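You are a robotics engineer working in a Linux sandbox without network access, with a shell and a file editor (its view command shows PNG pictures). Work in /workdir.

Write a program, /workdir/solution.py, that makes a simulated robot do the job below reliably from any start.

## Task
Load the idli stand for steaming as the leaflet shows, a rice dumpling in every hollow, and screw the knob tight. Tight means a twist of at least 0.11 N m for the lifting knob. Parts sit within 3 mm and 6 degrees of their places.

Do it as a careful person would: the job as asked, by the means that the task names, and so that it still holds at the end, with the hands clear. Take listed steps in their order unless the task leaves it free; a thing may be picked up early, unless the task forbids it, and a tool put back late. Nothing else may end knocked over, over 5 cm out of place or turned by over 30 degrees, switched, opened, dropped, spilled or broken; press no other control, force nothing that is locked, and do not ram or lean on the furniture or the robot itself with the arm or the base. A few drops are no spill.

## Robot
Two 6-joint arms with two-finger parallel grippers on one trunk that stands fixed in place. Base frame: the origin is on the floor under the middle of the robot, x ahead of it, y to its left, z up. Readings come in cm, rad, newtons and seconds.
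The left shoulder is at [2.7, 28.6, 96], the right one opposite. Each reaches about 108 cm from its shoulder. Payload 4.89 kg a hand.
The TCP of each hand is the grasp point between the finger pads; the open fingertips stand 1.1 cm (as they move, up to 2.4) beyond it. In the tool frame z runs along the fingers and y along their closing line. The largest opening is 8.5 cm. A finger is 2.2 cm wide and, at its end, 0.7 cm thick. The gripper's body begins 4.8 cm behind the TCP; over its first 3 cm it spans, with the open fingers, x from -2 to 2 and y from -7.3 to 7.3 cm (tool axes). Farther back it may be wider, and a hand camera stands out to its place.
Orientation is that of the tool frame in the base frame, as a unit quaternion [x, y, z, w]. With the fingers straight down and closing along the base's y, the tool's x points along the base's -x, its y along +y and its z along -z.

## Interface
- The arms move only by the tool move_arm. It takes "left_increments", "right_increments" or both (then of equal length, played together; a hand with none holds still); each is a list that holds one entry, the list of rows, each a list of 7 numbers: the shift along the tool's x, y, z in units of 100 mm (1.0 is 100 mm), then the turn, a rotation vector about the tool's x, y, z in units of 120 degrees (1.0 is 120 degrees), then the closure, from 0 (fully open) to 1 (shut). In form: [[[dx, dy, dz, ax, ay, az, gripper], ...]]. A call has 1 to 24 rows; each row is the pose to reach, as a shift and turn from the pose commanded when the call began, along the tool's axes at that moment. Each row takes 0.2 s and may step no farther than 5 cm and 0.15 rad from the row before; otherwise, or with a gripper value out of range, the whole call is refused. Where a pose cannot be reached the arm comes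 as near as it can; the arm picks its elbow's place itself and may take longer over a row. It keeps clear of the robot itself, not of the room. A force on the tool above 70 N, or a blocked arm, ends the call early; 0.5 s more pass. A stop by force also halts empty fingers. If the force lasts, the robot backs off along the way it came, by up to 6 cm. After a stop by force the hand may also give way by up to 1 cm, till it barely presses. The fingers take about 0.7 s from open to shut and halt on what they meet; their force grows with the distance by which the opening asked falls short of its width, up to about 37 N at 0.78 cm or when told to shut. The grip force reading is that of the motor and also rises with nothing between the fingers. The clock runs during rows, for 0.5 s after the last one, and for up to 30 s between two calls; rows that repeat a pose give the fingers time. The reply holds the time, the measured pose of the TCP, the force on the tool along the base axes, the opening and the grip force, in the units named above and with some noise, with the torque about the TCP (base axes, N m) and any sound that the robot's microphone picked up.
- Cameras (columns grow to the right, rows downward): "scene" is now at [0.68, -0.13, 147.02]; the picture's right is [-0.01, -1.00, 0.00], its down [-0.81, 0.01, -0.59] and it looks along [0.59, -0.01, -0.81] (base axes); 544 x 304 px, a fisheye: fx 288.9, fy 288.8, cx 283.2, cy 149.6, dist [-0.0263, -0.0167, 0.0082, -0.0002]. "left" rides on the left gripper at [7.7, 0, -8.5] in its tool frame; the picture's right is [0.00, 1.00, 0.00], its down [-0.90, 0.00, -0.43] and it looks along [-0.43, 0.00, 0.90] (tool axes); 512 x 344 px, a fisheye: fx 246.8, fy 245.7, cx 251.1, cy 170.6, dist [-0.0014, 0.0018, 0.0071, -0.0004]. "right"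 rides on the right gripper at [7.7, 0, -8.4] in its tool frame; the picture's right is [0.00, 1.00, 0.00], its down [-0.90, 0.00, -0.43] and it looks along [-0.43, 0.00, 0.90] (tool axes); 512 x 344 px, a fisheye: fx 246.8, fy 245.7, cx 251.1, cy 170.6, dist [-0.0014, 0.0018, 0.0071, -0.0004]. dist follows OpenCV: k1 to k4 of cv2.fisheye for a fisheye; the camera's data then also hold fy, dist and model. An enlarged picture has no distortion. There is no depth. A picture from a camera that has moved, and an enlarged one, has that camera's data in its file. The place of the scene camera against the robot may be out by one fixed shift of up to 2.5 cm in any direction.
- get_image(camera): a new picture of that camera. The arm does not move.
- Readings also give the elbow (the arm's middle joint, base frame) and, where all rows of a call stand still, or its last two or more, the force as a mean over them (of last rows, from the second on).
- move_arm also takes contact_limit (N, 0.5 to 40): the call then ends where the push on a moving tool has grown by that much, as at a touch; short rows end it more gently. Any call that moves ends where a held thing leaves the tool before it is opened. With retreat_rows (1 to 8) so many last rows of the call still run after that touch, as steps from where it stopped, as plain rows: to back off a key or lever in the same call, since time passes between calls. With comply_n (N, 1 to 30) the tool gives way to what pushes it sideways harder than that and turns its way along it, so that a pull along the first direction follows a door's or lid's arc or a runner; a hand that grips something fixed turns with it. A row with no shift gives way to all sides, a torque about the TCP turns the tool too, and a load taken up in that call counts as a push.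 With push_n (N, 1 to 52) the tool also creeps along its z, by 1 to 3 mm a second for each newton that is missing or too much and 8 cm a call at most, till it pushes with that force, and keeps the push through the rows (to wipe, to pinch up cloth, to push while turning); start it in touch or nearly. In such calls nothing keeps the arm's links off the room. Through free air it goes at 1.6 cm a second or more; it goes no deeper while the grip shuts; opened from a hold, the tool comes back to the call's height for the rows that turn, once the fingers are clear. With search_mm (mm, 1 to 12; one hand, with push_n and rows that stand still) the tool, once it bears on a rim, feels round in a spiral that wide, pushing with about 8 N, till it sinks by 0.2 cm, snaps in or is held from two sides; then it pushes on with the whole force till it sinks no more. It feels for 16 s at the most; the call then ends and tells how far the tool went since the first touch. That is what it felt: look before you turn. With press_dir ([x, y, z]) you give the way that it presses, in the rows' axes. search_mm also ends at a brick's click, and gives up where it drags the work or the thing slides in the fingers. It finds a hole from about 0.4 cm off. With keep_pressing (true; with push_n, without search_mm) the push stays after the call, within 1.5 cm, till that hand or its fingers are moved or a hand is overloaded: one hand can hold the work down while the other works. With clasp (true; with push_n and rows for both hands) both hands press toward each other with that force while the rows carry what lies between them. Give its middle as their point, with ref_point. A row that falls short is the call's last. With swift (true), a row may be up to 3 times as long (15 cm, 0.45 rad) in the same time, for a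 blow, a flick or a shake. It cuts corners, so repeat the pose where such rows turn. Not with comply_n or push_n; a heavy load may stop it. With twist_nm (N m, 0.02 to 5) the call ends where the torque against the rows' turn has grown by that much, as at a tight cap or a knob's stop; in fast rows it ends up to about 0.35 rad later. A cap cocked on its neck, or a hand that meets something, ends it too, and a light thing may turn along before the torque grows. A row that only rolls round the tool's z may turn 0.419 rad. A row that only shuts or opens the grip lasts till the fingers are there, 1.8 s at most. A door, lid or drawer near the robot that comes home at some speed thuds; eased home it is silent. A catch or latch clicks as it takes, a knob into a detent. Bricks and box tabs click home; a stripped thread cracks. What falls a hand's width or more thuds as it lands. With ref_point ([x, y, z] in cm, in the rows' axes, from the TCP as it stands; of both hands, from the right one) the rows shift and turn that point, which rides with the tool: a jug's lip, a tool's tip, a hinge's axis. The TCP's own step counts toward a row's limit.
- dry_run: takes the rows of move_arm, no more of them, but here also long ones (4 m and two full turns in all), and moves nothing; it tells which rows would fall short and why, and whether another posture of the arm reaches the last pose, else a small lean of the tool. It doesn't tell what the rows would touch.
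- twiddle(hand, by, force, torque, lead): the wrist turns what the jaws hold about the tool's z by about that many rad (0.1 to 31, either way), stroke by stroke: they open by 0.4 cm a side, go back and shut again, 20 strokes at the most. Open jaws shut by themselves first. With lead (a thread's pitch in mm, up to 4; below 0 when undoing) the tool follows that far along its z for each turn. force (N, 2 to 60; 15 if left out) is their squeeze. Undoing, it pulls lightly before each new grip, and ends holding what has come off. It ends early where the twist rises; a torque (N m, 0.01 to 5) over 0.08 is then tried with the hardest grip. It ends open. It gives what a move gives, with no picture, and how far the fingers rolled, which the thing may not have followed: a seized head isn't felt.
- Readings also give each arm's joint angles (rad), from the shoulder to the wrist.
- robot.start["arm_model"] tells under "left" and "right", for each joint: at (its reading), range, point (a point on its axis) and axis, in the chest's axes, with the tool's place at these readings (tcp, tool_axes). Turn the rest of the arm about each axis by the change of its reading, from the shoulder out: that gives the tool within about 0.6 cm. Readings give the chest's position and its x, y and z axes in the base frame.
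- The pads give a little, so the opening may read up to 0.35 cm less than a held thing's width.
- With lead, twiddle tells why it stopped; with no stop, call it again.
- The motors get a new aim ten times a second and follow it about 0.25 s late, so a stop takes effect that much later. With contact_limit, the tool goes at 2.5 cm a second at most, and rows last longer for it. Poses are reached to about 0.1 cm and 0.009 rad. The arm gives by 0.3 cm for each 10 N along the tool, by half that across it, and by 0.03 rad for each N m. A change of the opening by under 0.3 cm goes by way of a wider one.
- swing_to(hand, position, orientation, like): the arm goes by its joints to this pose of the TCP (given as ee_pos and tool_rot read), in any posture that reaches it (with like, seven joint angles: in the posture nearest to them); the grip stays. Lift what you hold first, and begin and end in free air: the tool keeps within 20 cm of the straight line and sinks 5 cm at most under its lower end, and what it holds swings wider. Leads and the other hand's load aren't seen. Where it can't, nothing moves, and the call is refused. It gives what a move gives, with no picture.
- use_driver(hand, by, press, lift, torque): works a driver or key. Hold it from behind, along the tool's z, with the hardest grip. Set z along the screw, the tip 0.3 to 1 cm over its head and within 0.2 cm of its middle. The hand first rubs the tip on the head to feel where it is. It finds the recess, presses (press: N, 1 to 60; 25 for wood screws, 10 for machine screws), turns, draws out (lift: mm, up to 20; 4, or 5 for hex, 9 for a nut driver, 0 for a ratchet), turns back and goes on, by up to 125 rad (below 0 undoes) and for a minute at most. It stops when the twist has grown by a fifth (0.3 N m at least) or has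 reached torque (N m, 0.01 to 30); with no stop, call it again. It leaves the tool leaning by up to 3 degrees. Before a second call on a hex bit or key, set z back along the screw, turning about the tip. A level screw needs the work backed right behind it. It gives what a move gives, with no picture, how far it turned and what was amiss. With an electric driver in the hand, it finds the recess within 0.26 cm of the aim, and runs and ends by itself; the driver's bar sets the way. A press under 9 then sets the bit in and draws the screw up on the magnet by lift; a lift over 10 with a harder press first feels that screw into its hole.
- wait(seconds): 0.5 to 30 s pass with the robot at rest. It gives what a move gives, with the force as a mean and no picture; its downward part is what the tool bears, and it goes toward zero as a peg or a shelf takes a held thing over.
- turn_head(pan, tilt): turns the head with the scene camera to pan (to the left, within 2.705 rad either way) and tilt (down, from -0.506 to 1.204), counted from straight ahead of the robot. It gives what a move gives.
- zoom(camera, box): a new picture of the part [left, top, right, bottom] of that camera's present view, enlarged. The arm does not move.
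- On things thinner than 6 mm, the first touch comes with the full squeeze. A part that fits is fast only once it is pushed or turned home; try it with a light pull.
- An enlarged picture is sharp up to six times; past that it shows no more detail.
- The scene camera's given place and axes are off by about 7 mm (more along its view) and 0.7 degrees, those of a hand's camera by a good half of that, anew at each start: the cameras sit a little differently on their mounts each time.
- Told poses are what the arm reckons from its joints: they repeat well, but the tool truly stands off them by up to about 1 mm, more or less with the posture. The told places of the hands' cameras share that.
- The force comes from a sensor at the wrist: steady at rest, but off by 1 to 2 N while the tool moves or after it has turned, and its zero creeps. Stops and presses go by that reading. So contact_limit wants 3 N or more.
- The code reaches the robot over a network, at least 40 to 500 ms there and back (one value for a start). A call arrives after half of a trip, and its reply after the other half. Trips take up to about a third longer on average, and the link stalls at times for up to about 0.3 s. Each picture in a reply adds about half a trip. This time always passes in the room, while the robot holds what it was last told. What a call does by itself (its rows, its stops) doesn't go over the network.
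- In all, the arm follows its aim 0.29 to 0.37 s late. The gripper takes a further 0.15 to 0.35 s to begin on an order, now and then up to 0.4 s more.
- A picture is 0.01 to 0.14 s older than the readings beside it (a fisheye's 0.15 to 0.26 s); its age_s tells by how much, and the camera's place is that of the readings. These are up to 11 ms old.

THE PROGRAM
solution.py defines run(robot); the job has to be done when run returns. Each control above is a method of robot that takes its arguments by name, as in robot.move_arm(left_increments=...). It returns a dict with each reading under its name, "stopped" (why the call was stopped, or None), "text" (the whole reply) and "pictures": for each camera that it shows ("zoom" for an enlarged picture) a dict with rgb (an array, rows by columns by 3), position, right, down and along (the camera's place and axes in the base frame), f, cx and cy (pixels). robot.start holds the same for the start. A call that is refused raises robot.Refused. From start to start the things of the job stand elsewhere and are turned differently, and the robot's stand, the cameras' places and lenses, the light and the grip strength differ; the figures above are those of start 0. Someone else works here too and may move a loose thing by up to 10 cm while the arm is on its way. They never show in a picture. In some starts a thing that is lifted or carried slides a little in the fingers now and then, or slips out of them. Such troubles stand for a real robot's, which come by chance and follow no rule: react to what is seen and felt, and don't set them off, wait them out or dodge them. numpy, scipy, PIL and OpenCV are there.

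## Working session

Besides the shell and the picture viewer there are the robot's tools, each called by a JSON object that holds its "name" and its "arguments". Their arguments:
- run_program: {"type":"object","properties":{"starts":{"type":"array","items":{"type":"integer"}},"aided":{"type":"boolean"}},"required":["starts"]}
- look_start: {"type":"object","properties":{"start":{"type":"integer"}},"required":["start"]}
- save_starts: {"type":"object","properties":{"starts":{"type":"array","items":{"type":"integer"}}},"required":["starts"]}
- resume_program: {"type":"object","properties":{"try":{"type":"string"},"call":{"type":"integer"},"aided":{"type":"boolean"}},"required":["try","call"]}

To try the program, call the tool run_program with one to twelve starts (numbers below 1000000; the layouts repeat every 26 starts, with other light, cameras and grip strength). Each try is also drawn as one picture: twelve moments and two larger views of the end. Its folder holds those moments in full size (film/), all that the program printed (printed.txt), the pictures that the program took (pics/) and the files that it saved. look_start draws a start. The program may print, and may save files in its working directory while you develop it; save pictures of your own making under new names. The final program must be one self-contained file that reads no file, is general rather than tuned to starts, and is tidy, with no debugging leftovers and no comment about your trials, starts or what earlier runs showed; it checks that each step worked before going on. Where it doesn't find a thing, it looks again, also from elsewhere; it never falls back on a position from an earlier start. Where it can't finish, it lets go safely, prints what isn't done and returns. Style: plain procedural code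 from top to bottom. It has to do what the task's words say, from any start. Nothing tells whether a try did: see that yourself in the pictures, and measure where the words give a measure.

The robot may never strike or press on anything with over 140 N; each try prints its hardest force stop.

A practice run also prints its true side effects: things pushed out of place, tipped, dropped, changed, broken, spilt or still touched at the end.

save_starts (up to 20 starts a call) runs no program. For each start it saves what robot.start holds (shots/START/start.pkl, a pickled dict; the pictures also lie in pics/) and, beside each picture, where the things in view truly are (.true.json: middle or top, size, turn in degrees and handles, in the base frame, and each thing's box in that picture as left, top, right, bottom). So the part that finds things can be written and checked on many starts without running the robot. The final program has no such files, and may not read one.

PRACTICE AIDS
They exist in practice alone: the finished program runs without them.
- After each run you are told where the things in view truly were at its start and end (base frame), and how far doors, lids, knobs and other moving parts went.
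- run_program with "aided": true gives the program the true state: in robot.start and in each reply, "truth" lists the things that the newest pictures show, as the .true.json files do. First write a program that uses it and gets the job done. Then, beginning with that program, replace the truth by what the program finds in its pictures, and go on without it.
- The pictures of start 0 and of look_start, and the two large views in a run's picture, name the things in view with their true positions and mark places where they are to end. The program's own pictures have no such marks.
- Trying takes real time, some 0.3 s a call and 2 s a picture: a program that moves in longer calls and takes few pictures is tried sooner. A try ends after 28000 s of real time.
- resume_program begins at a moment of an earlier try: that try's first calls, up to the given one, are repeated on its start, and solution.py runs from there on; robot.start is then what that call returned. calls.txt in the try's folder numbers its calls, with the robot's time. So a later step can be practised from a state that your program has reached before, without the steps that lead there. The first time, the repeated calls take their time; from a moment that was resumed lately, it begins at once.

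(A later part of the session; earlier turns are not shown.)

```bash
cd /workdir && cat src/c_see.py src/d_find.py
```

```text
# ---------------------------------------------------------------- pictures and outlines

def prepared(raw, tool):
    """A picture with its told camera data and the tool's axes at that time."""
    logs = np.log(raw["rgb"].astype(np.float32) + 8)
    return {"told": (np.array(raw["position"]), np.array([raw["right"], raw["down"], raw["along"]]).T),
            "tool": tool, "rgb": raw["rgb"].astype(np.float32), "dist": raw.get("dist"),
            "focal": np.array([raw["f"], raw.get("fy", raw["f"])]), "centre": np.array([raw["cx"], raw["cy"]]),
            "colour": np.dstack([logs[..., 0] - logs[..., 1], logs[..., 1] - logs[..., 2], logs[..., 1]])}


def mounted(pic, mount):
    """The picture with the camera's shift and turn on its mount put right."""
    position, axes = pic["told"]
    pic["position"] = position + pic["tool"] @ mount[:3]
    pic["axes"] = Rotation.from_rotvec(pic["tool"] @ mount[3:]).as_matrix() @ axes
    return pic


def project(pic, points):
    local = (points - pic["position"]) @ pic["axes"]
    aside = np.hypot(local[..., 0], local[..., 1]) + 1e-9
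    angle = np.minimum(np.arctan2(aside, local[..., 2]), 1.5)
    if pic["dist"] is None:
        bent = np.tan(angle)
    else:
        bent = angle * np.polyval([*pic["dist"][::-1], 1], angle ** 2)
    return local[..., :2] * (bent / aside)[..., None] * pic["focal"] + pic["centre"]


def sample(pic, layer, points):
    """The values of a layer of the picture where the points appear; nan outside it."""
    pixels = project(pic, points).astype(np.float32).reshape(-1, 2)
    padded = np.pad(pixels, ((0, -len(pixels) % 512), (0, 0))).reshape(-1, 512, 2)
    values = cv2.remap(pic[layer], padded, None, cv2.INTER_LINEAR, borderValue=[np.nan] * 4)
    return values.reshape(padded.size // 2, -1)[:len(pixels)].reshape(points.shape[:-1] + pic[layer].shape[2:])


def round_ways(pic, centres, count):
    """Directions all round the line of sight to each centre."""
    sight = unit(centres - pic["position"])[..., None, :]
    across = unit(np.cross(sight, [0, 0, 1]))
    angles = np.linspace(0, 2 * np.pi, count, endpoint=False)[:, None]
    return np.cos(angles) * across + np.sin(angles) * np.cross(across, sight)


def outline(pic, kind, base, axes):
    """Points on the edges that a part shows, and the ways out across them, square to the line of sight."""
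    if kind == "dumpling":
        centre = base + [0, 0, BALL_H]
        ways = round_ways(pic, centre, 32)
        return centre + BALL_R * ways, ways
    eye, points, tangents = (pic["position"] - base) @ axes, [], []
    for x, y, radius, near, far, count in CIRCLES[kind]:
        out = bearing(np.linspace(0, 2 * np.pi, count, endpoint=False))
        circle = [x, y, 0] + radius * out
        circle[:, 2] = np.where(np.sum(out * (eye - circle), 1) > 0, near, far)
        crisp = (out @ unit(eye * [1, 1, 0]) < 0.3) | (kind != "knob")
        points.append(circle[crisp])
        tangents.append(np.cross([0, 0, 1], out[crisp]))
    points, tangents = np.concatenate(points), np.concatenate(tangents)
    return base + points @ axes.T, unit(np.cross(points - eye, tangents)) @ axes.T


def edge_offsets(pic, points, ways, reach):
    """For each point, how far along its way the strongest edge lies, and how strong it is."""
    steps = np.linspace(-reach, reach, 33)
    lines = points[:, None] + steps[:, None] * ways[:, None]
    values = np.sqrt(sample(pic, "rgb", lines))
    slope = np.nan_to_num(np.linalg.norm(values[:, 4:] - values[:, :-4], axis=2))
    peak = np.argmax(slope, 1)
    top = np.maximum(slope - 0.7 * slope.max(1, keepdims=True), 0) * (np.abs(np.arange(29) - peak[:, None]) <= 3)
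    return top @ steps[2:-2] / (top.sum(1) + 1e-9), slope.max(1)


def solve(design, offsets, weights, tolerance, stiffness=1e-3):
    """Least squares that disregards offsets far from the fit; also gives each one's agreement, 0 to 1."""
    agree = np.ones(len(offsets))
    for width in tolerance * np.array([4, 3, 2, 1.5, 1, 1, 1]):
        weighted = design * (weights * agree)[:, None]
        change = np.linalg.solve(weighted.T @ design + stiffness * np.eye(design.shape[1]), weighted.T @ offsets)
        agree = 1 / (1 + ((offsets - design @ change) / width) ** 2) ** 2
    return change, agree


def fit(pic, kind, base, axes, freedoms, reaches=(0.8, 0.45, 0.3, 0.3)):
    """Move a part till its edges lie on those of the picture, and tell what share of them does.

    Each freedom is a row [shift, turn about the base]; the longer the row, the more readily it is used.
    """
    for reach in reaches:
        points, ways = outline(pic, kind, base, axes)
        offsets, strengths = edge_offsets(pic, points, ways, reach)
        weights = np.minimum(strengths / 1.2, 1)
        design = np.hstack([ways, np.cross(points - base, ways)]) @ freedoms.T
        change, agree = solve(np.column_stack([design, np.full(len(ways), 0.2)]), offsets, weights,
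                              0.03 + reach / 5, 0.1)
        twist = change[:-1] @ freedoms
        base, axes = base + twist[:3], Rotation.from_rotvec(twist[3:]).as_matrix() @ axes
    return base, axes, np.mean(agree * (strengths > 0.35))


def fit_mount(pics, base):
    """The camera's shift and turn on its mount and the foot's place that agree best with all the pictures."""
    mount = np.zeros(6)
    for reach in (1.6, 0.9, 0.5, 0.4, 0.4):
        design, offsets, strengths = [], [], []
        for pic in pics:
            points, ways = outline(mounted(pic, mount), "foot", base, np.eye(3))
            levers = np.cross(points - pic["position"], ways) / 40
            design.append(np.column_stack([-ways @ pic["tool"], -levers @ pic["tool"], ways[:, :2], np.ones(len(ways))]))
            offset, strength = edge_offsets(pic, points, ways, reach)
            offsets.append(offset)
            strengths.append(strength)
        weights = np.minimum(np.concatenate(strengths) / 1.5, 1)
        change, agree = solve(np.vstack(design), np.concatenate(offsets), weights, 0.03 + reach / 5, 0.003)
        mount, base = mount + change[:6] / [1, 1, 1, 40, 40, 40], base + [*change[6:8], 0]
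    return mount, base, (agree * (weights > 0.25)).reshape(len(pics), -1).mean(1).min()


def turned(yaw):
    return Rotation.from_rotvec([0, 0, yaw]).as_matrix()


def yaw_of(axes):
    return np.arctan2(axes[1, 0] - axes[0, 1], axes[0, 0] + axes[1, 1])


def hollows_of(base, axes, height=FACE_H):
    return base + (HOLLOW_OUT * bearing(THIRD * np.arange(3)) + [0, 0, height]) @ axes.T


def hollows_yaw(pic, base):
    """The turn of a level plate at which its hollows are most darkly rimmed."""
    yaws = np.arange(0, THIRD, 2 * DEG)
    centres = np.array([hollows_of(base, turned(yaw)) for yaw in yaws])[:, :, None]
    out = bearing(np.linspace(0, 2 * np.pi, 24, endpoint=False))
    inner, outer = [sample(pic, "colour", centres + (HOLLOW_R + step) * out)[..., 2] for step in (-0.25, 0.25)]
    return yaws[np.argmax(np.nan_to_num(np.clip(outer - inner, -0.04, 0.12)).sum((1, 2)))]


def plate_pose(pic, base):
    """The place, axes and quality of a level plate that lies near base."""
    base = fit(pic, "rim", base, np.eye(3), SLIDE)[0]
    return fit(pic, "plate", base, turned(hollows_yaw(pic, base)), SLIDE_AND_TURN, (0.45, 0.3, 0.3))


def drum_edges(kind, axis, sight):
    """The visible edges of a tilted part about its middle, and the ways across them."""
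    across, points, tangents = unit(np.cross(axis, sight)), [], []
    angles = np.linspace(0, 2 * np.pi, 20, endpoint=False)[:, None]
    out = np.cos(angles) * across + np.sin(angles) * np.cross(axis, across)
    for radius, low, high in DRUMS[kind]:
        count = max(int(3 * (high - low) * np.linalg.norm(np.cross(axis, sight))), 1)
        line = np.linspace(low, high, count + 2)[1:-1, None] * axis
        points += [low * axis + radius * out, high * axis + radius * out, line + radius * across, line - radius * across]
        tangents += [np.cross(axis, out), np.cross(axis, out), np.tile(axis, (2 * count, 1))]
    points, tangents = np.concatenate(points), np.concatenate(tangents)
    rays = points[:, None] - np.arange(0.05, 4, 0.1)[:, None] * sight
    along, off = rays @ axis, np.linalg.norm(np.cross(rays, axis), axis=-1)
    hidden = np.any([(off < radius - 0.03) & (along > low) & (along < high) for radius, low, high in DRUMS[kind]], (0, 2))
    return points[~hidden], unit(np.cross(tangents, sight))[~hidden]


def resting_pose(pics, kind, bases):
    """The quality, the place under the middle and the axis of the way of resting that fits the pictures best."""
    found = []
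    for tilt, height in RESTS[kind]:
        for yaw in np.arange(0, 360 if tilt % 180 else 1, 6) * DEG:
            axis, scores = np.sin(tilt * DEG) * bearing(yaw) + [0, 0, np.cos(tilt * DEG)], 0
            centres = bases + [0, 0, height]
            for pic in pics:
                points, ways = drum_edges(kind, axis, unit(centres.mean(0) - pic["position"]))
                inner, outer = [np.sqrt(sample(pic, "rgb", centres[:, None] + points + step * ways)) for step in (-0.1, 0.1)]
                scores += np.nan_to_num(np.minimum(np.linalg.norm(outer - inner, axis=2) / 2.5, 1)).mean(1) / len(pics)
            found.append((scores.max(), bases[np.argmax(scores)], axis))
    return max(found, key=lambda pose: pose[0])
# ---------------------------------------------------------------- finding things on the table

def ramp(values, low, high):
    return np.clip((values - low) / (high - low), 0, 1)


def table_grid(height, step=CELL):
    xs, ys = np.arange(*AREA_X, step), np.arange(*AREA_Y, step)
    return np.stack(np.meshgrid(xs, ys, [TABLE + height], indexing="ij"), -1)[:, :, 0]


def table_colour(pics):
    """The colour of the red table top in this camera's pictures."""
    colours = np.concatenate([sample(pic, "colour", table_grid(0, 1.0)).reshape(-1, 3) for pic in pics])
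    return np.median(colours[colours[:, 0] > np.nanmedian(colours[:, 0])], 0)


def toned(pic, table):
    """Add layers that tell from 0 to 1 how much each pixel looks like steel or like one of the small parts."""
    red, green, light = np.moveaxis(pic["colour"] - table, -1, 0)
    pale = -red / 0.49
    yellow = green + 0.17 * pale
    pic["steel"] = ramp(pale, 0.45, 0.85) * ramp(light, -0.3, 0.1)
    pic["dumpling"] = ramp(pale, 0.45, 0.75) * ramp(light, 0.0, 0.4) * (0.4 + 0.6 * ramp(yellow, 0.01, 0.06))
    pic["spacer"] = ramp(yellow, 0.12, 0.35) * ramp(light, -1.3, -0.8)
    pic["knob"] = ramp(pale, 0.4, 0.7) * (1 - ramp(light, 0.0, 0.3))
    pic["redness"], pic["yellow"] = red + light, yellow
    pic["thing"] = np.maximum(ramp(pale, 0.35, 0.7), pic["spacer"])
    return pic


def covered(pics, layer, points):
    """The least value that the pictures show for the points: bare table in any one view clears a point."""
    return np.nan_to_num(np.fmin.reduce([sample(pic, layer, points) for pic in pics]))


def peaks(scores, points, apart, least, count):
    """The best points, at least so far apart, each with its score."""
    found, scores = [], scores.copy()
    while len(found) < count and scores.size and scores.max() > least:
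        best = np.unravel_index(np.argmax(scores), scores.shape)
        found.append((points[best].copy(), scores[best]))
        scores[np.linalg.norm(points[..., :2] - points[best][:2], axis=-1) < apart] = -1
    return found


def around(point, reach, step):
    """A level grid of points within reach of a point."""
    steps = step * np.arange(-int(reach / step), int(reach / step) + 1)
    shifts = np.stack(np.meshgrid(steps, steps, [0]), -1).reshape(-1, 3)
    return point + shifts[np.linalg.norm(shifts, axis=1) <= reach]


def find_round(pic, kind, base, reach):
    """The place, axes and quality of the plate or the stand's foot that fits best within reach of base."""
    radius, height = (PLATE_R, FACE_H) if kind == "plate" else (FOOT_R, FOOT_H)
    bases, out = around(base, reach, 0.3), bearing(np.linspace(0, 2 * np.pi, 40, endpoint=False))
    inner, outer = [np.sqrt(sample(pic, "rgb", bases[:, None] + [0, 0, height] + (radius + step) * out))
                    for step in (-0.3, 0.3)]
    scores = np.nan_to_num(np.minimum(np.linalg.norm(outer - inner, axis=2), 2)).mean(1)
    poses = [plate_pose(pic, at) if kind == "plate" else fit(pic, kind, at, np.eye(3), SLIDE)
             for at, _ in peaks(scores, bases, 1.2, -0.5, 4)]
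    return max(poses, key=lambda pose: pose[2])


def hollow_scores(pic, base, axes, knob=False):
    """For each hollow of a plate, how much it shows a cream ball lit from above; nan where it is hidden."""
    scores = []
    for nest in hollows_of(base, axes, NEST_H):
        centre = nest + [0, 0, BALL_H]
        rings = centre + BALL_R * np.multiply.outer([0.4, 0.6, 0.8, 1.0], round_ways(pic, centre, 24))
        cream, light = np.percentile(sample(pic, "yellow", rings[:3]), 80), sample(pic, "colour", rings)[..., 2]
        shading = np.median(light[:2, 2:11]) - np.median(light[2:, 16:21])
        roundness = fit(pic, "dumpling", nest, np.eye(3), SLIDE, (0.45, 0.3))[2]
        to_knob = base + np.outer([3.5, 5.5], [0, 0, 1]) - centre
        hidden = knob and np.linalg.norm(np.cross(to_knob, unit(centre - pic["position"])), axis=1).min() < 2.4
        scores.append(np.nan if hidden else 10 * cream + roundness + shading / 4)
    return np.array(scores)


def shape_scores(steel, outside):
    """How well steel fills a shape and ends at its border; outside gives the distance out of the shape."""
    distance = outside(*np.meshgrid(*[np.arange(-24, 24.01, CELL)] * 2, indexing="ij"))
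    inner, outer = (distance < -0.2) & (distance > -2.5), (distance > 0.2) & (distance < 1.6)
    return cv2.filter2D(steel, -1, inner / inner.sum() - outer / outer.sum(), borderType=cv2.BORDER_CONSTANT)


def find_discs(pics, radius, height, count, free=None):
    grid = table_grid(height)
    scores = shape_scores(covered(pics, "steel", grid), lambda x, y: np.hypot(x, y) - radius)
    return peaks(scores if free is None else scores * free(grid), grid, 1.7 * radius, 0.55, count)


def find_box(pics, half_depth, half_width, height):
    grid = table_grid(height)
    steel, found = covered(pics, "steel", grid), []
    for turn in np.arange(-18, 19, 3) * DEG:
        scores = shape_scores(steel, lambda x, y: outside_box(x, y, [0, 0, turn, half_depth, half_width]))
        found += [(score, [*at[:2], turn, half_depth, half_width]) for at, score in peaks(scores, grid, 1, 0.45, 1)]
    return max(found)[1] if found else None


def find_wall(pics):
    """The y of the table's right edge, which the wall stands close behind."""
    grid = table_grid(0)
    bare = np.mean(1 - covered(pics, "thing", grid)[grid[:, 0, 0] < 105], 0) > 0.5
    runs = np.convolve(bare, np.ones(8), "valid") == 8
    return grid[0, np.argmax(runs), 1]


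def blob_scores(pic, kind, centres):
    """How much more a round patch of the part's size looks like the part than its surroundings do."""
    ways, radius = round_ways(pic, centres, 14), BLOB[kind][0]
    core, inner, outer = [centres[:, None] + share * radius * ways for share in (0.4, 0.85, 1.25)]
    if kind == "knob":
        darker = ramp(sample(pic, "redness", outer) - sample(pic, "redness", inner), 0.05, 0.4)
        return darker.mean(1) * (sample(pic, "thing", core).mean(1) + sample(pic, kind, inner).mean(1)) / 2
    core, inner, outer = [sample(pic, kind, ring).mean(1) for ring in (core, inner, outer)]
    return (core + 2 * inner) / 3 - outer


def on_support(job, points):
    """The points set down on the table, or on the tray's floor where they are over it."""
    points = points.copy()
    points[..., 2] = TABLE
    if job["tray"] is not None:
        points[..., 2] += TRAY_FLOOR * (outside_box(points[..., 0], points[..., 1], job["tray"]) < -0.5)
    return points


def find_small(pics, kind, bases, count):
    """The likeliest of these places for so many small parts of a kind."""
    bases = bases[covered(pics, "thing", bases + [0, 0, BLOB[kind][1]]) > 0.2]
    if not (len(bases) and count):
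        return []
    by_place = {}
    for pic in pics:
        scores = blob_scores(pic, kind, bases + [0, 0, BLOB[kind][1]])
        by_place.setdefault(tuple(pic["position"].round()), []).append(scores)
    scores = np.array([np.fmax.reduce(part) for part in by_place.values()])
    mean = np.nansum(scores, 0) / np.maximum(np.isfinite(scores).sum(0), 1)
    scores = np.nan_to_num(np.fmax.reduce(scores) + 2 * mean) / 3
    return [base for base, _ in peaks(scores, bases, 1.9 * BLOB[kind][0] + 0.2, 0.2, count)]
```

```bash
cd /workdir && cat src/e_plan.py src/f_look.py
```

```text
# ---------------------------------------------------------------- planning

def next_part(job):
    """The leaflet's order: a plate, its three dumplings, then a spacer, or the knob on the third plate."""
    if job["plates"] == job["spacers"]:
        return "plate"
    if len(job["filled"]) < 3:
        return "dumpling"
    if job["plates"] < 3:
        return "spacer"
    return None if job["knobs"] else "knob"


def used(job, kind):
    """How many parts of a kind are on the stand."""
    return 3 * max(job["plates"] - 1, 0) + len(job["filled"]) if kind == "dumpling" else job[kind + "s"]


def seat(job):
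    """Where the underside of the next part on the rod comes to rest; the knob stays up on the thread's start."""
    height = COLLAR_H + PLATE_H * job["plates"] + SPACER_H * job["spacers"] + THREAD_H * (job["plates"] == 3)
    return job["stand"] + [0, 0, height]


def top_plate(job):
    return job["stand"] + [0, 0, COLLAR_H + TIER * (job["plates"] - 1)]


def handy_yaw(job):
    """The turn of a plate that points one hollow at the right arm, so that none lies behind the rod."""
    way = shoulder("right") - job["stand"]
    return np.arctan2(way[1], way[0])


def part_posts(kind, base):
    shapes = {"dumpling": [(0, BALL_H, BALL_R)], "spacer": [(HUB_R, SPACER_H, 0)], "knob": [(KNOB_R, KNOB_H, 0)],
              "plate": [(PLATE_R, 1.5, 0), (HUB_R, PLATE_H, 0)], "foot": [(FOOT_R, FOOT_H, 0), (ROD_R, ROD_H, 0)]}
    return [[base[0], base[1], radius, base[2] + top, rounding] for radius, top, rounding in shapes[kind]]


def obstacles(job, without=None):
    """Everything on the table that is round, as posts, but for one loose thing, the stand or the knob on it."""
    posts = [post for thing in job["things"] if thing is not without
             for post in part_posts(thing["kind"], thing["base"])]
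    if without != "stand":
        posts += part_posts("foot", job["stand"])
    if job["knobs"] and without != "knob":
        posts += part_posts("knob", seat(job))
    if job["plates"] and without != "stand":
        posts += part_posts("plate", top_plate(job) - [0, 0, 1.2])[:1]
        for nest in hollows_of(top_plate(job), turned(job["yaw"]), NEST_H)[sorted(job["filled"])]:
            posts += part_posts("dumpling", nest)
    return posts


def opening_for(kind):
    return GRIP[kind][2] + 2 * PLAY


def grip_poses(kind, base, headings, leans):
    return poses_at(base + [0, 0, GRIP[kind][1]], GRIP[kind][0], headings, leans)


def grip_scores(job, hand, kind, poses, rise, posts):
    """How well the open hand can go down to each grip from a height and shut; over 0 if it can."""
    spare = np.minimum(posture(hand, poses)[0], posture(hand, raised(poses, rise))[0])
    scores = np.full(len(poses), -9.0)
    reached = np.flatnonzero(spare > 0.3)
    if len(reached):
        poses, balls = poses[reached], hand_balls(opening_for(kind))
        room = np.min([clearance(job, hand, raised(poses, height), balls, posts) for height in (0, 2, 5, 8, rise)]
                      + [clearance(job, hand, poses, hand_balls(GRIP[kind][2]), posts) + 0.2], 0)
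        scores[reached] = np.where(room > 0.05, 1 + np.minimum(room, 0.7), room - 0.05) - 0.1 / spare[reached]
    return scores


def rate_grips(job, hand, kind, base, rise, leans, posts):
    """Grips on a part for each lean and heading, with their scores; those that strain the arm least are preferred."""
    poses = grip_poses(kind, base, straight_heading(hand, base) + HEADINGS, leans)
    scores = grip_scores(job, hand, kind, poses, rise, posts).reshape(len(leans), -1)
    dislike = 0.02 * np.arange(len(leans)) + np.maximum(leans - 38 * DEG, 0)
    return poses.reshape(len(leans), -1, 5), scores - 0.12 * np.abs(HEADINGS) - dislike[:, None]


def rise_over_rod(kind, base):
    """How far over its place a part must be for it and the fingertips to clear the rod."""
    return TABLE + ROD_H + 1.3 - base[2]


def plan_transfer(job, hand, kind, thing, target, turn=None):
    """The best grip at a thing and at its target, at one lean, with its score (over 0: it can be done).

    With turn, the heading is to change by that much, give or take thirds of a circle.
    """
    leans = np.array(LEANS[kind]) * DEG
    picks, pick_scores = rate_grips(job, hand, kind, thing["base"], HOVER, leans, obstacles(job, thing))
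    puts, put_scores = rate_grips(job, hand, kind, target, rise_over_rod(kind, target), leans, obstacles(job, thing))
    a, b = pick_scores[:, :, None], put_scores[:, None]
    scores = 0.8 * np.minimum(a, b) + 0.1 * (a + b)
    if turn is not None:
        left = np.abs(wrap(turn - puts[:, None, :, 3] + picks[:, :, None, 3], THIRD))
        scores = scores * np.where(scores > 0, np.where(left < 2.1 * DEG, 1, 0.4 - 0.3 * left), 1)
    lean, pick, put = np.unravel_index(np.argmax(scores), scores.shape)
    return scores[lean, pick, put], picks[lean, pick], puts[lean, put]


def rate_low_grips(job, hand, thing, spot, step):
    """Grips of many headings and leans with the fingertips' lowest corner just over a spot, and their scores."""
    straight = straight_heading(hand, spot)
    headings = step * (np.round(straight / step) + np.arange(-int(2.6 / step), int(2.6 / step) + 1))
    poses = poses_at(spot, np.array([0, 0, 2.3]), headings, np.arange(-60, 51, 5) * DEG)
    poses[:, 2] += 0.2 + 1.1 * np.abs(np.sin(poses[:, 4]))
    scores = grip_scores(job, hand, thing["kind"], poses, HOVER, obstacles(job, thing))
    return poses, np.where(scores > 0, scores, 5 * scores - 2) - 0.15 * np.abs(poses[:, 3] - straight) - 0.3 * poses[:, 4] ** 2


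def plan_righting(job, hand, thing, axis):
    """The score, the hand and the grips for putting a fallen part upright on a free spot, or else for laying it there."""
    picks, here = rate_low_grips(job, hand, thing, thing["base"], 6 * DEG)
    across = np.abs(axes_of(picks)[..., 1] @ axis)
    here[(across > 0.05) & (across < 0.998)] = -99
    spots = table_grid(0, 1.0)
    x, y = spots[..., 0], spots[..., 1]
    spots = on_support(job, spots[(x > 65) & (x < 90) & (y < 12) & (gap((x, y), thing["base"]) > 6)])
    merits = np.minimum(distances(job, spots, obstacles(job, thing)), 8) - 0.15 * np.hypot(*(spots - shoulder(hand))[:, :2].T)
    rated = [rate_low_grips(job, hand, thing, spot, 15 * DEG) for spot, _ in peaks(merits + 30, spots, 9, 0, 3)]
    puts, there = map(np.concatenate, zip(*rated))
    outward, upward = [axis @ axes_of(picks) @ axes_of(puts)[:, row].T for row in (0, 2)]
    if thing["kind"] == "spacer":
        outward, upward = -np.abs(outward), np.abs(upward)
    tilt = np.arccos(np.clip(upward, -1, 1))
    scores = here[:, None] + there - np.minimum(4 * tilt, 1.9 + 2 * np.abs(tilt - np.pi / 2) + 0.4 * outward)
    pick, put = np.unravel_index(np.argmax(scores), scores.shape)
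    return scores[pick, put], hand, picks[pick], puts[put]


def load_balls(kind, lean):
    """The part in the hand as balls in the tool frame."""
    balls = {"dumpling": [[0, 0, BALL_H, BALL_R]], "spacer": [[0, 0, 1.0, 1.3]], "knob": [[0, 0, 1.8, 1.9]]}.get(kind)
    if balls is None:
        spokes = bearing(np.arange(24) * 15 * DEG)
        balls = [[*(share * (PLATE_R - 0.7) * out + [0, 0, 0.8]), 0.9] for out in spokes for share in (0.5, 1)]
    balls = np.array(balls, float)
    balls[:, :3] = GRIP[kind][0] + (balls[:, :3] - [0, 0, GRIP[kind][1]]) @ axes_of(np.array([0, 0, 0, 0, lean]))
    return balls


def plan_way(job, hand, start, goal, balls, posts):
    """A clear way between two poses. By choice it is low at the lower end and level for some way at the higher one."""
    low, high = sorted([start, goal], key=lambda pose: pose[2])
    corner = high + (low - high) * min(20 / (gap(low, high) + 1e-6), 1)
    corner[2] = high[2]
    bends = np.array([corner, (corner + high) / 2][::1 if low is start else -1])
    needed = min(1.5, *clearance(job, hand, np.array([start, goal]), balls, posts)) - 0.1
    chance = np.random.default_rng(0)
    for spread in np.linspace(0, 1, 600):
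        way = bends + spread * (chance.normal(size=(2, 5)) * [12, 12, 7, 0.4, 0.15] + [-8, 0, 3, 0, 0])
        path = along_path([start, *way, goal], 1.5)
        if (way[:, 2].min() >= low[2] and way[:, 0].min() > 40 and posture(hand, path)[0].min() > 0
                and clearance(job, hand, path, balls, posts).min() > needed):
            return [*way, goal]
    raise RuntimeError(f"there is no clear way for the {hand} hand")


def stand_spot(job):
    """The nearest free spot where both arms reach the stand and one can turn the knob; its own place if that will do."""
    spots = np.vstack([job["stand"], table_grid(0, 0.5).reshape(-1, 3)])
    left, right = [np.hypot(*(spots - shoulder(hand))[:, :2].T) for hand in ("left", "right")]
    strain = np.maximum(left - 100, 0) + np.maximum(right - 92, 0)
    margin = np.min([104.5 - left, 96 - right, UPRIGHT_REACH - np.minimum(left, right), spots[:, 0] - 68], 0)
    if margin[0] > -0.6:
        return spots[0]
    room, shift = distances(job, spots, obstacles(job, "stand")), np.hypot(*(spots - job["stand"])[:, :2].T)
    cost = shift + 3 * np.maximum(shift - 4.3, 0) + 1.5 * strain + 3 * np.maximum(PLATE_R + 2.2 - room, 0)
    return spots[np.argmin(np.where((margin > 0) & (room > PLATE_R + 0.3), cost, np.inf))]
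# ---------------------------------------------------------------- looking about

def look(job, hand, box=None):
    robot = job["robot"]
    reply = robot.get_image(camera=hand) if box is None else robot.zoom(camera=hand, box=box)
    pic = mounted(prepared(reply["pictures"][hand if box is None else "zoom"], tool_axes(job, hand)), job["mount"][hand])
    return toned(pic, job["table"][hand]) if hand in job["table"] else pic


def holding(job):
    return job["held"] is not None and abs(job["now"][job["hand"] + "_grip_width"] - GRIP[job["held"]][2]) < 0.35


def go(job, hand, poses):
    """Move through free air."""
    stopped = move(job, hand, poses)
    if job["held"] and not holding(job):
        raise RuntimeError(f"the {job['held']} slipped out of the fingers")
    if stopped:
        raise RuntimeError(f"the {hand} hand was stopped on its way")


def travel(job, hand, goal):
    """Take the hand and its load to a pose on a clear way."""
    start, balls = pose_of(job, hand), hand_balls(job["now"][hand + "_grip_width"])
    if gap(start, goal) < 0.3 and np.abs(start - goal)[2:].max() < 0.2:
        return
    if job["held"] and hand == job["hand"]:
        balls = np.vstack([balls, load_balls(job["held"], goal[4])])
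    go(job, hand, plan_way(job, hand, start, goal, balls, obstacles(job)))


def take_over(job, hand):
    """Make room for this hand, and go by its own measure of the stand."""
    travel(job, OTHER[hand], REST[OTHER[hand]])
    job["stand"] = job["axis"].get(hand, job["stand"])


def view(job, hand, target, aside, lean, slant, height):
    """A picture of a target from that side, slant (in degrees) and height, or from as near to there as the arm gets."""
    balls, posts = hand_balls(FULL_OPENING), obstacles(job)
    for easing in np.linspace(0, 1, 21):
        heading = straight_heading(hand, target) + aside * DEG * (1 - easing)
        eye = target + [0, 0, height] - bearing(heading) * height * np.tan((slant + easing * (58 - slant)) * DEG)
        pose = poses_at(eye, CAMERA, heading, (lean + easing * (40 - lean)) * DEG)
        if posture(hand, pose)[0][0] > 1 and clearance(job, hand, pose, balls, posts)[0] > 2:
            travel(job, hand, pose[0])
            break
    return look(job, hand)


def stand_is_at(job, base, share=1.0):
    shift = share * (base - job["stand"]) * [1, 1, 0]
    job["stand"] = job["stand"] + shift
    job["axis"] = {hand: axis + shift for hand, axis in job["axis"].items()}


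def take_stock(job, pics):
    """Note where the tray and the loose parts are. Places where a part was sought in vain are doubted."""
    job["tray"], job["things"] = find_box(pics, TRAY_SIDE / 2, TRAY_SIDE / 2, 1.0) or job["tray"], []

    def free(points):
        x, y = points[..., 0], points[..., 1]
        clear = (y > job["wall"] + 1) & (x > 59) & (x < 120)
        if job["leaflet"] is not None:
            clear &= outside_box(x - 8, y, np.add(job["leaflet"], [0, 0, 0, 8, 0])) > 0.8
        for centre in [thing["base"] for thing in job["things"] if thing["kind"] == "plate"]:
            clear &= np.hypot(x - centre[0], y - centre[1]) > PLATE_R
        return clear & (np.hypot(x - job["stand"][0], y - job["stand"][1]) > FOOT_R + 0.5)

    grid = on_support(job, table_grid(0, 0.3))
    for kind in COUNT:
        loose, missed = COUNT[kind] - used(job, kind), job["missed"][kind]
        if kind == "plate":
            found = [max((plate_pose(pic, centre - [0, 0, FACE_H]) for pic in pics), key=lambda pose: pose[2])[:2]
                     for centre, _ in find_discs(pics, PLATE_R, FACE_H, loose + len(missed), free)]
        else:
            bases = grid[free(grid) & (grid[..., 1] < 38)]
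            found = [(base, np.eye(3)) for base in find_small(pics, kind, bases, loose and loose + len(missed))]
        for rank, (base, axes) in enumerate(found):
            doubt = sum(gap(base, place) < 1.5 for place in missed) + 0.5 * (rank >= loose)
            job["things"].append({"kind": kind, "base": base, "yaw": yaw_of(axes), "doubt": doubt})


def close_pictures(job):
    """Pictures of all parts of the table from above, with the fingers blanked out."""
    pics = []
    for hand, spots in SURVEY_SPOTS.items():
        take_over(job, hand)
        for spot in spots:
            pic = view(job, hand, np.array([*spot, TABLE]), 0, 18, 25, 33)
            pic["rgb"][FINGERS_ROW:] = pic["colour"][FINGERS_ROW:] = np.nan
            pics.append(toned(pic, job["table"][hand]))
    return pics


def first_look(job):
    """Find the wall, the leaflet and the bare stand in enlarged pictures from the hands' places of rest."""
    for hand in SIDE:
        go(job, hand, [raised(pose_of(job, hand), 5), REST[hand]])
    pics = []
    for hand in SIDE:
        own = [look(job, hand, box) for box in SURVEY_BOXES[hand]]
        job["table"][hand] = table_colour(own)
        pics += [toned(pic, job["table"][hand]) for pic in own]
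    job["wall"], job["leaflet"] = find_wall(pics), find_box(pics, LEAFLET_DEPTH / 2, LEAFLET_WIDTH / 2, 0)
    found = find_discs(pics, FOOT_R, FOOT_H, 1) or find_discs(close_pictures(job), FOOT_R, FOOT_H, 1)
    if not found:
        raise RuntimeError("the stand was not found")
    stand_is_at(job, found[0][0])


def calibrate(job, hand):
    """Find how the hand's camera sits on its mount, and the stand's axis, from views of the foot from several sides."""
    take_over(job, hand)
    pics = {}
    for side in CALIBRATION_VIEWS * 3:
        pics[side] = view(job, hand, job["stand"], *side)
        base, _, quality = find_round(pics[side], "foot", job["stand"], 11)
        if quality > 0.45 and gap(base, job["stand"]) > 2:
            stand_is_at(job, base)
            pics = {}
        if len(pics) == len(CALIBRATION_VIEWS):
            mount, base, quality = fit_mount(list(pics.values()), job["stand"])
            if quality > 0.55 and np.abs(mount[:3]).max() < 2:
                job["mount"][hand], job["axis"][hand], job["stand"] = mount, base, base
                return
    raise RuntimeError("the stand's foot could not be measured")


def measure(job, pic, thing):
    """Set a loose thing's place from a close picture. Tells whether it is there."""
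    kind = thing["kind"]
    if kind == "plate":
        base, axes, quality = find_round(pic, kind, thing["base"], 2)
    else:
        found = find_small([pic], kind, on_support(job, around(thing["base"], 2, 0.125)), 1)
        if not found:
            return False
        starts, reaches = (around(found[0], 1.6, 0.3), (0.3, 0.3)) if kind == "spacer" else (found, (0.6, 0.4, 0.3))
        base, axes, quality = max((fit(pic, kind, at, np.eye(3), SLIDE, reaches) for at in starts),
                                  key=lambda pose: pose[2])
    there = quality > (0.6 if kind == "spacer" else 0.42)
    if there:
        thing.update(base=base, yaw=yaw_of(axes))
    return there


def examine(job, thing):
    """Set the place of a spacer or the knob from enlarged pictures from three sides. Gives its axis if it is there."""
    hand, pics = min(job["axis"], key=lambda hand: gap(shoulder(hand), thing["base"])), []
    take_over(job, hand)
    for side in CLOSE_VIEWS:
        pic = view(job, hand, thing["base"], *side)
        middle = np.clip(project(pic, thing["base"] + [0, 0, 1.2]), 48, np.array(pic["rgb"].shape[1::-1]) - 48)
        pics.append(look(job, hand, [int(pixel) for pixel in (*(middle - 48), *(middle + 48))]))
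    for found in find_small(pics, thing["kind"], on_support(job, around(thing["base"], 2.5, 0.25)), 1):
        quality, base, axis = resting_pose(pics, thing["kind"], on_support(job, around(found, 2, 0.15)))
        if quality > 0.46:
            thing.update(base=base, doubt=0)
            return axis
    job["missed"][thing["kind"]].append(thing["base"])
    thing["doubt"] += 1
    return None


def check_stand(job, pic):
    """Make sure that the stand is where it was, and follow small shifts. Gives its top plate's place and axes."""
    if job["plates"]:
        base, axes, quality = fit(pic, "plate", top_plate(job), turned(job["yaw"]), ROCK)
    else:
        base, axes, quality = fit(pic, "foot", job["stand"], np.eye(3), SLIDE)
    covered_up = job["held"] == "plate"
    if quality < (0.1 if covered_up else 0.25) or gap(base, job["stand"]) > 0.8:
        raise RuntimeError("the stand is not seen where it was")
    if not covered_up:
        stand_is_at(job, base, 1 - 0.15 / max(gap(base, job["stand"]), 0.15))
        job["yaw"] += wrap(yaw_of(axes) - job["yaw"])
    return base, axes


def count_if_on_rod(job, pic, kind):
    """Look for the next plate, spacer or knob in its place on the rod, and count it if it is there."""
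    if kind == "plate":
        base, axes, quality = find_round(pic, kind, seat(job), 0.9)
        there = quality > 0.34 and gap(base, job["stand"]) < 1.2
        if there:
            job["below"] += wrap(job["yaw"] - job["below"], THIRD) / max(job["plates"], 1)
            job.update(yaw=yaw_of(axes), filled=set(), turns=0)
    else:
        scores = blob_scores(pic, kind, around(seat(job) + [0, 0, BLOB[kind][1]], 0.8, 0.2))
        there = np.nan_to_num(scores).max() > (0.58 if kind == "knob" else 0.18)
    job[kind + "s"] += bool(there)
    return there


def inspect_stand(job, hand):
    """Find the stand from above, even if it has been moved, and see what is on it."""
    take_over(job, hand)
    job["knobs"], scores = 0, []
    for aside in (0, 45, -45, 20, -20):
        pic = view(job, hand, top_plate(job) if job["plates"] else job["stand"], aside, 20, 32, 27)
        awaited = "knob" if job["plates"] == 3 and not job["knobs"] else next_part(job)
        if awaited in ("plate", "spacer", "knob") and not job["held"]:
            count_if_on_rod(job, pic, awaited)
        if job["plates"]:
            base, axes, quality = fit(pic, "plate", *find_round(pic, "plate", top_plate(job), 11)[:2], ROCK, (0.4, 0.3))
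        else:
            base, axes, quality = find_round(pic, "foot", job["stand"], 11)
        if quality < 0.3:
            continue
        turn, moved = wrap(yaw_of(axes) - job["yaw"], THIRD), gap(base, job["stand"]) > 1
        job["yaw"], job["below"] = job["yaw"] + turn, job["below"] + turn * moved
        stand_is_at(job, base, 1 if moved else 1 / (len(scores) + 1))
        scores = [] if moved else scores + [hollow_scores(pic, base, turned(job["yaw"]), job["knobs"])]
        if len(scores) == 2:
            if job["plates"] > job["spacers"]:
                mean = (np.fmax(*scores) + np.fmin(*scores)) / 2
                job["filled"] = {*job["filled"], *np.flatnonzero(mean > FILLED)} - {*np.flatnonzero(mean < FILLED - 0.1)}
            return
    raise RuntimeError("the stand was not found")
```

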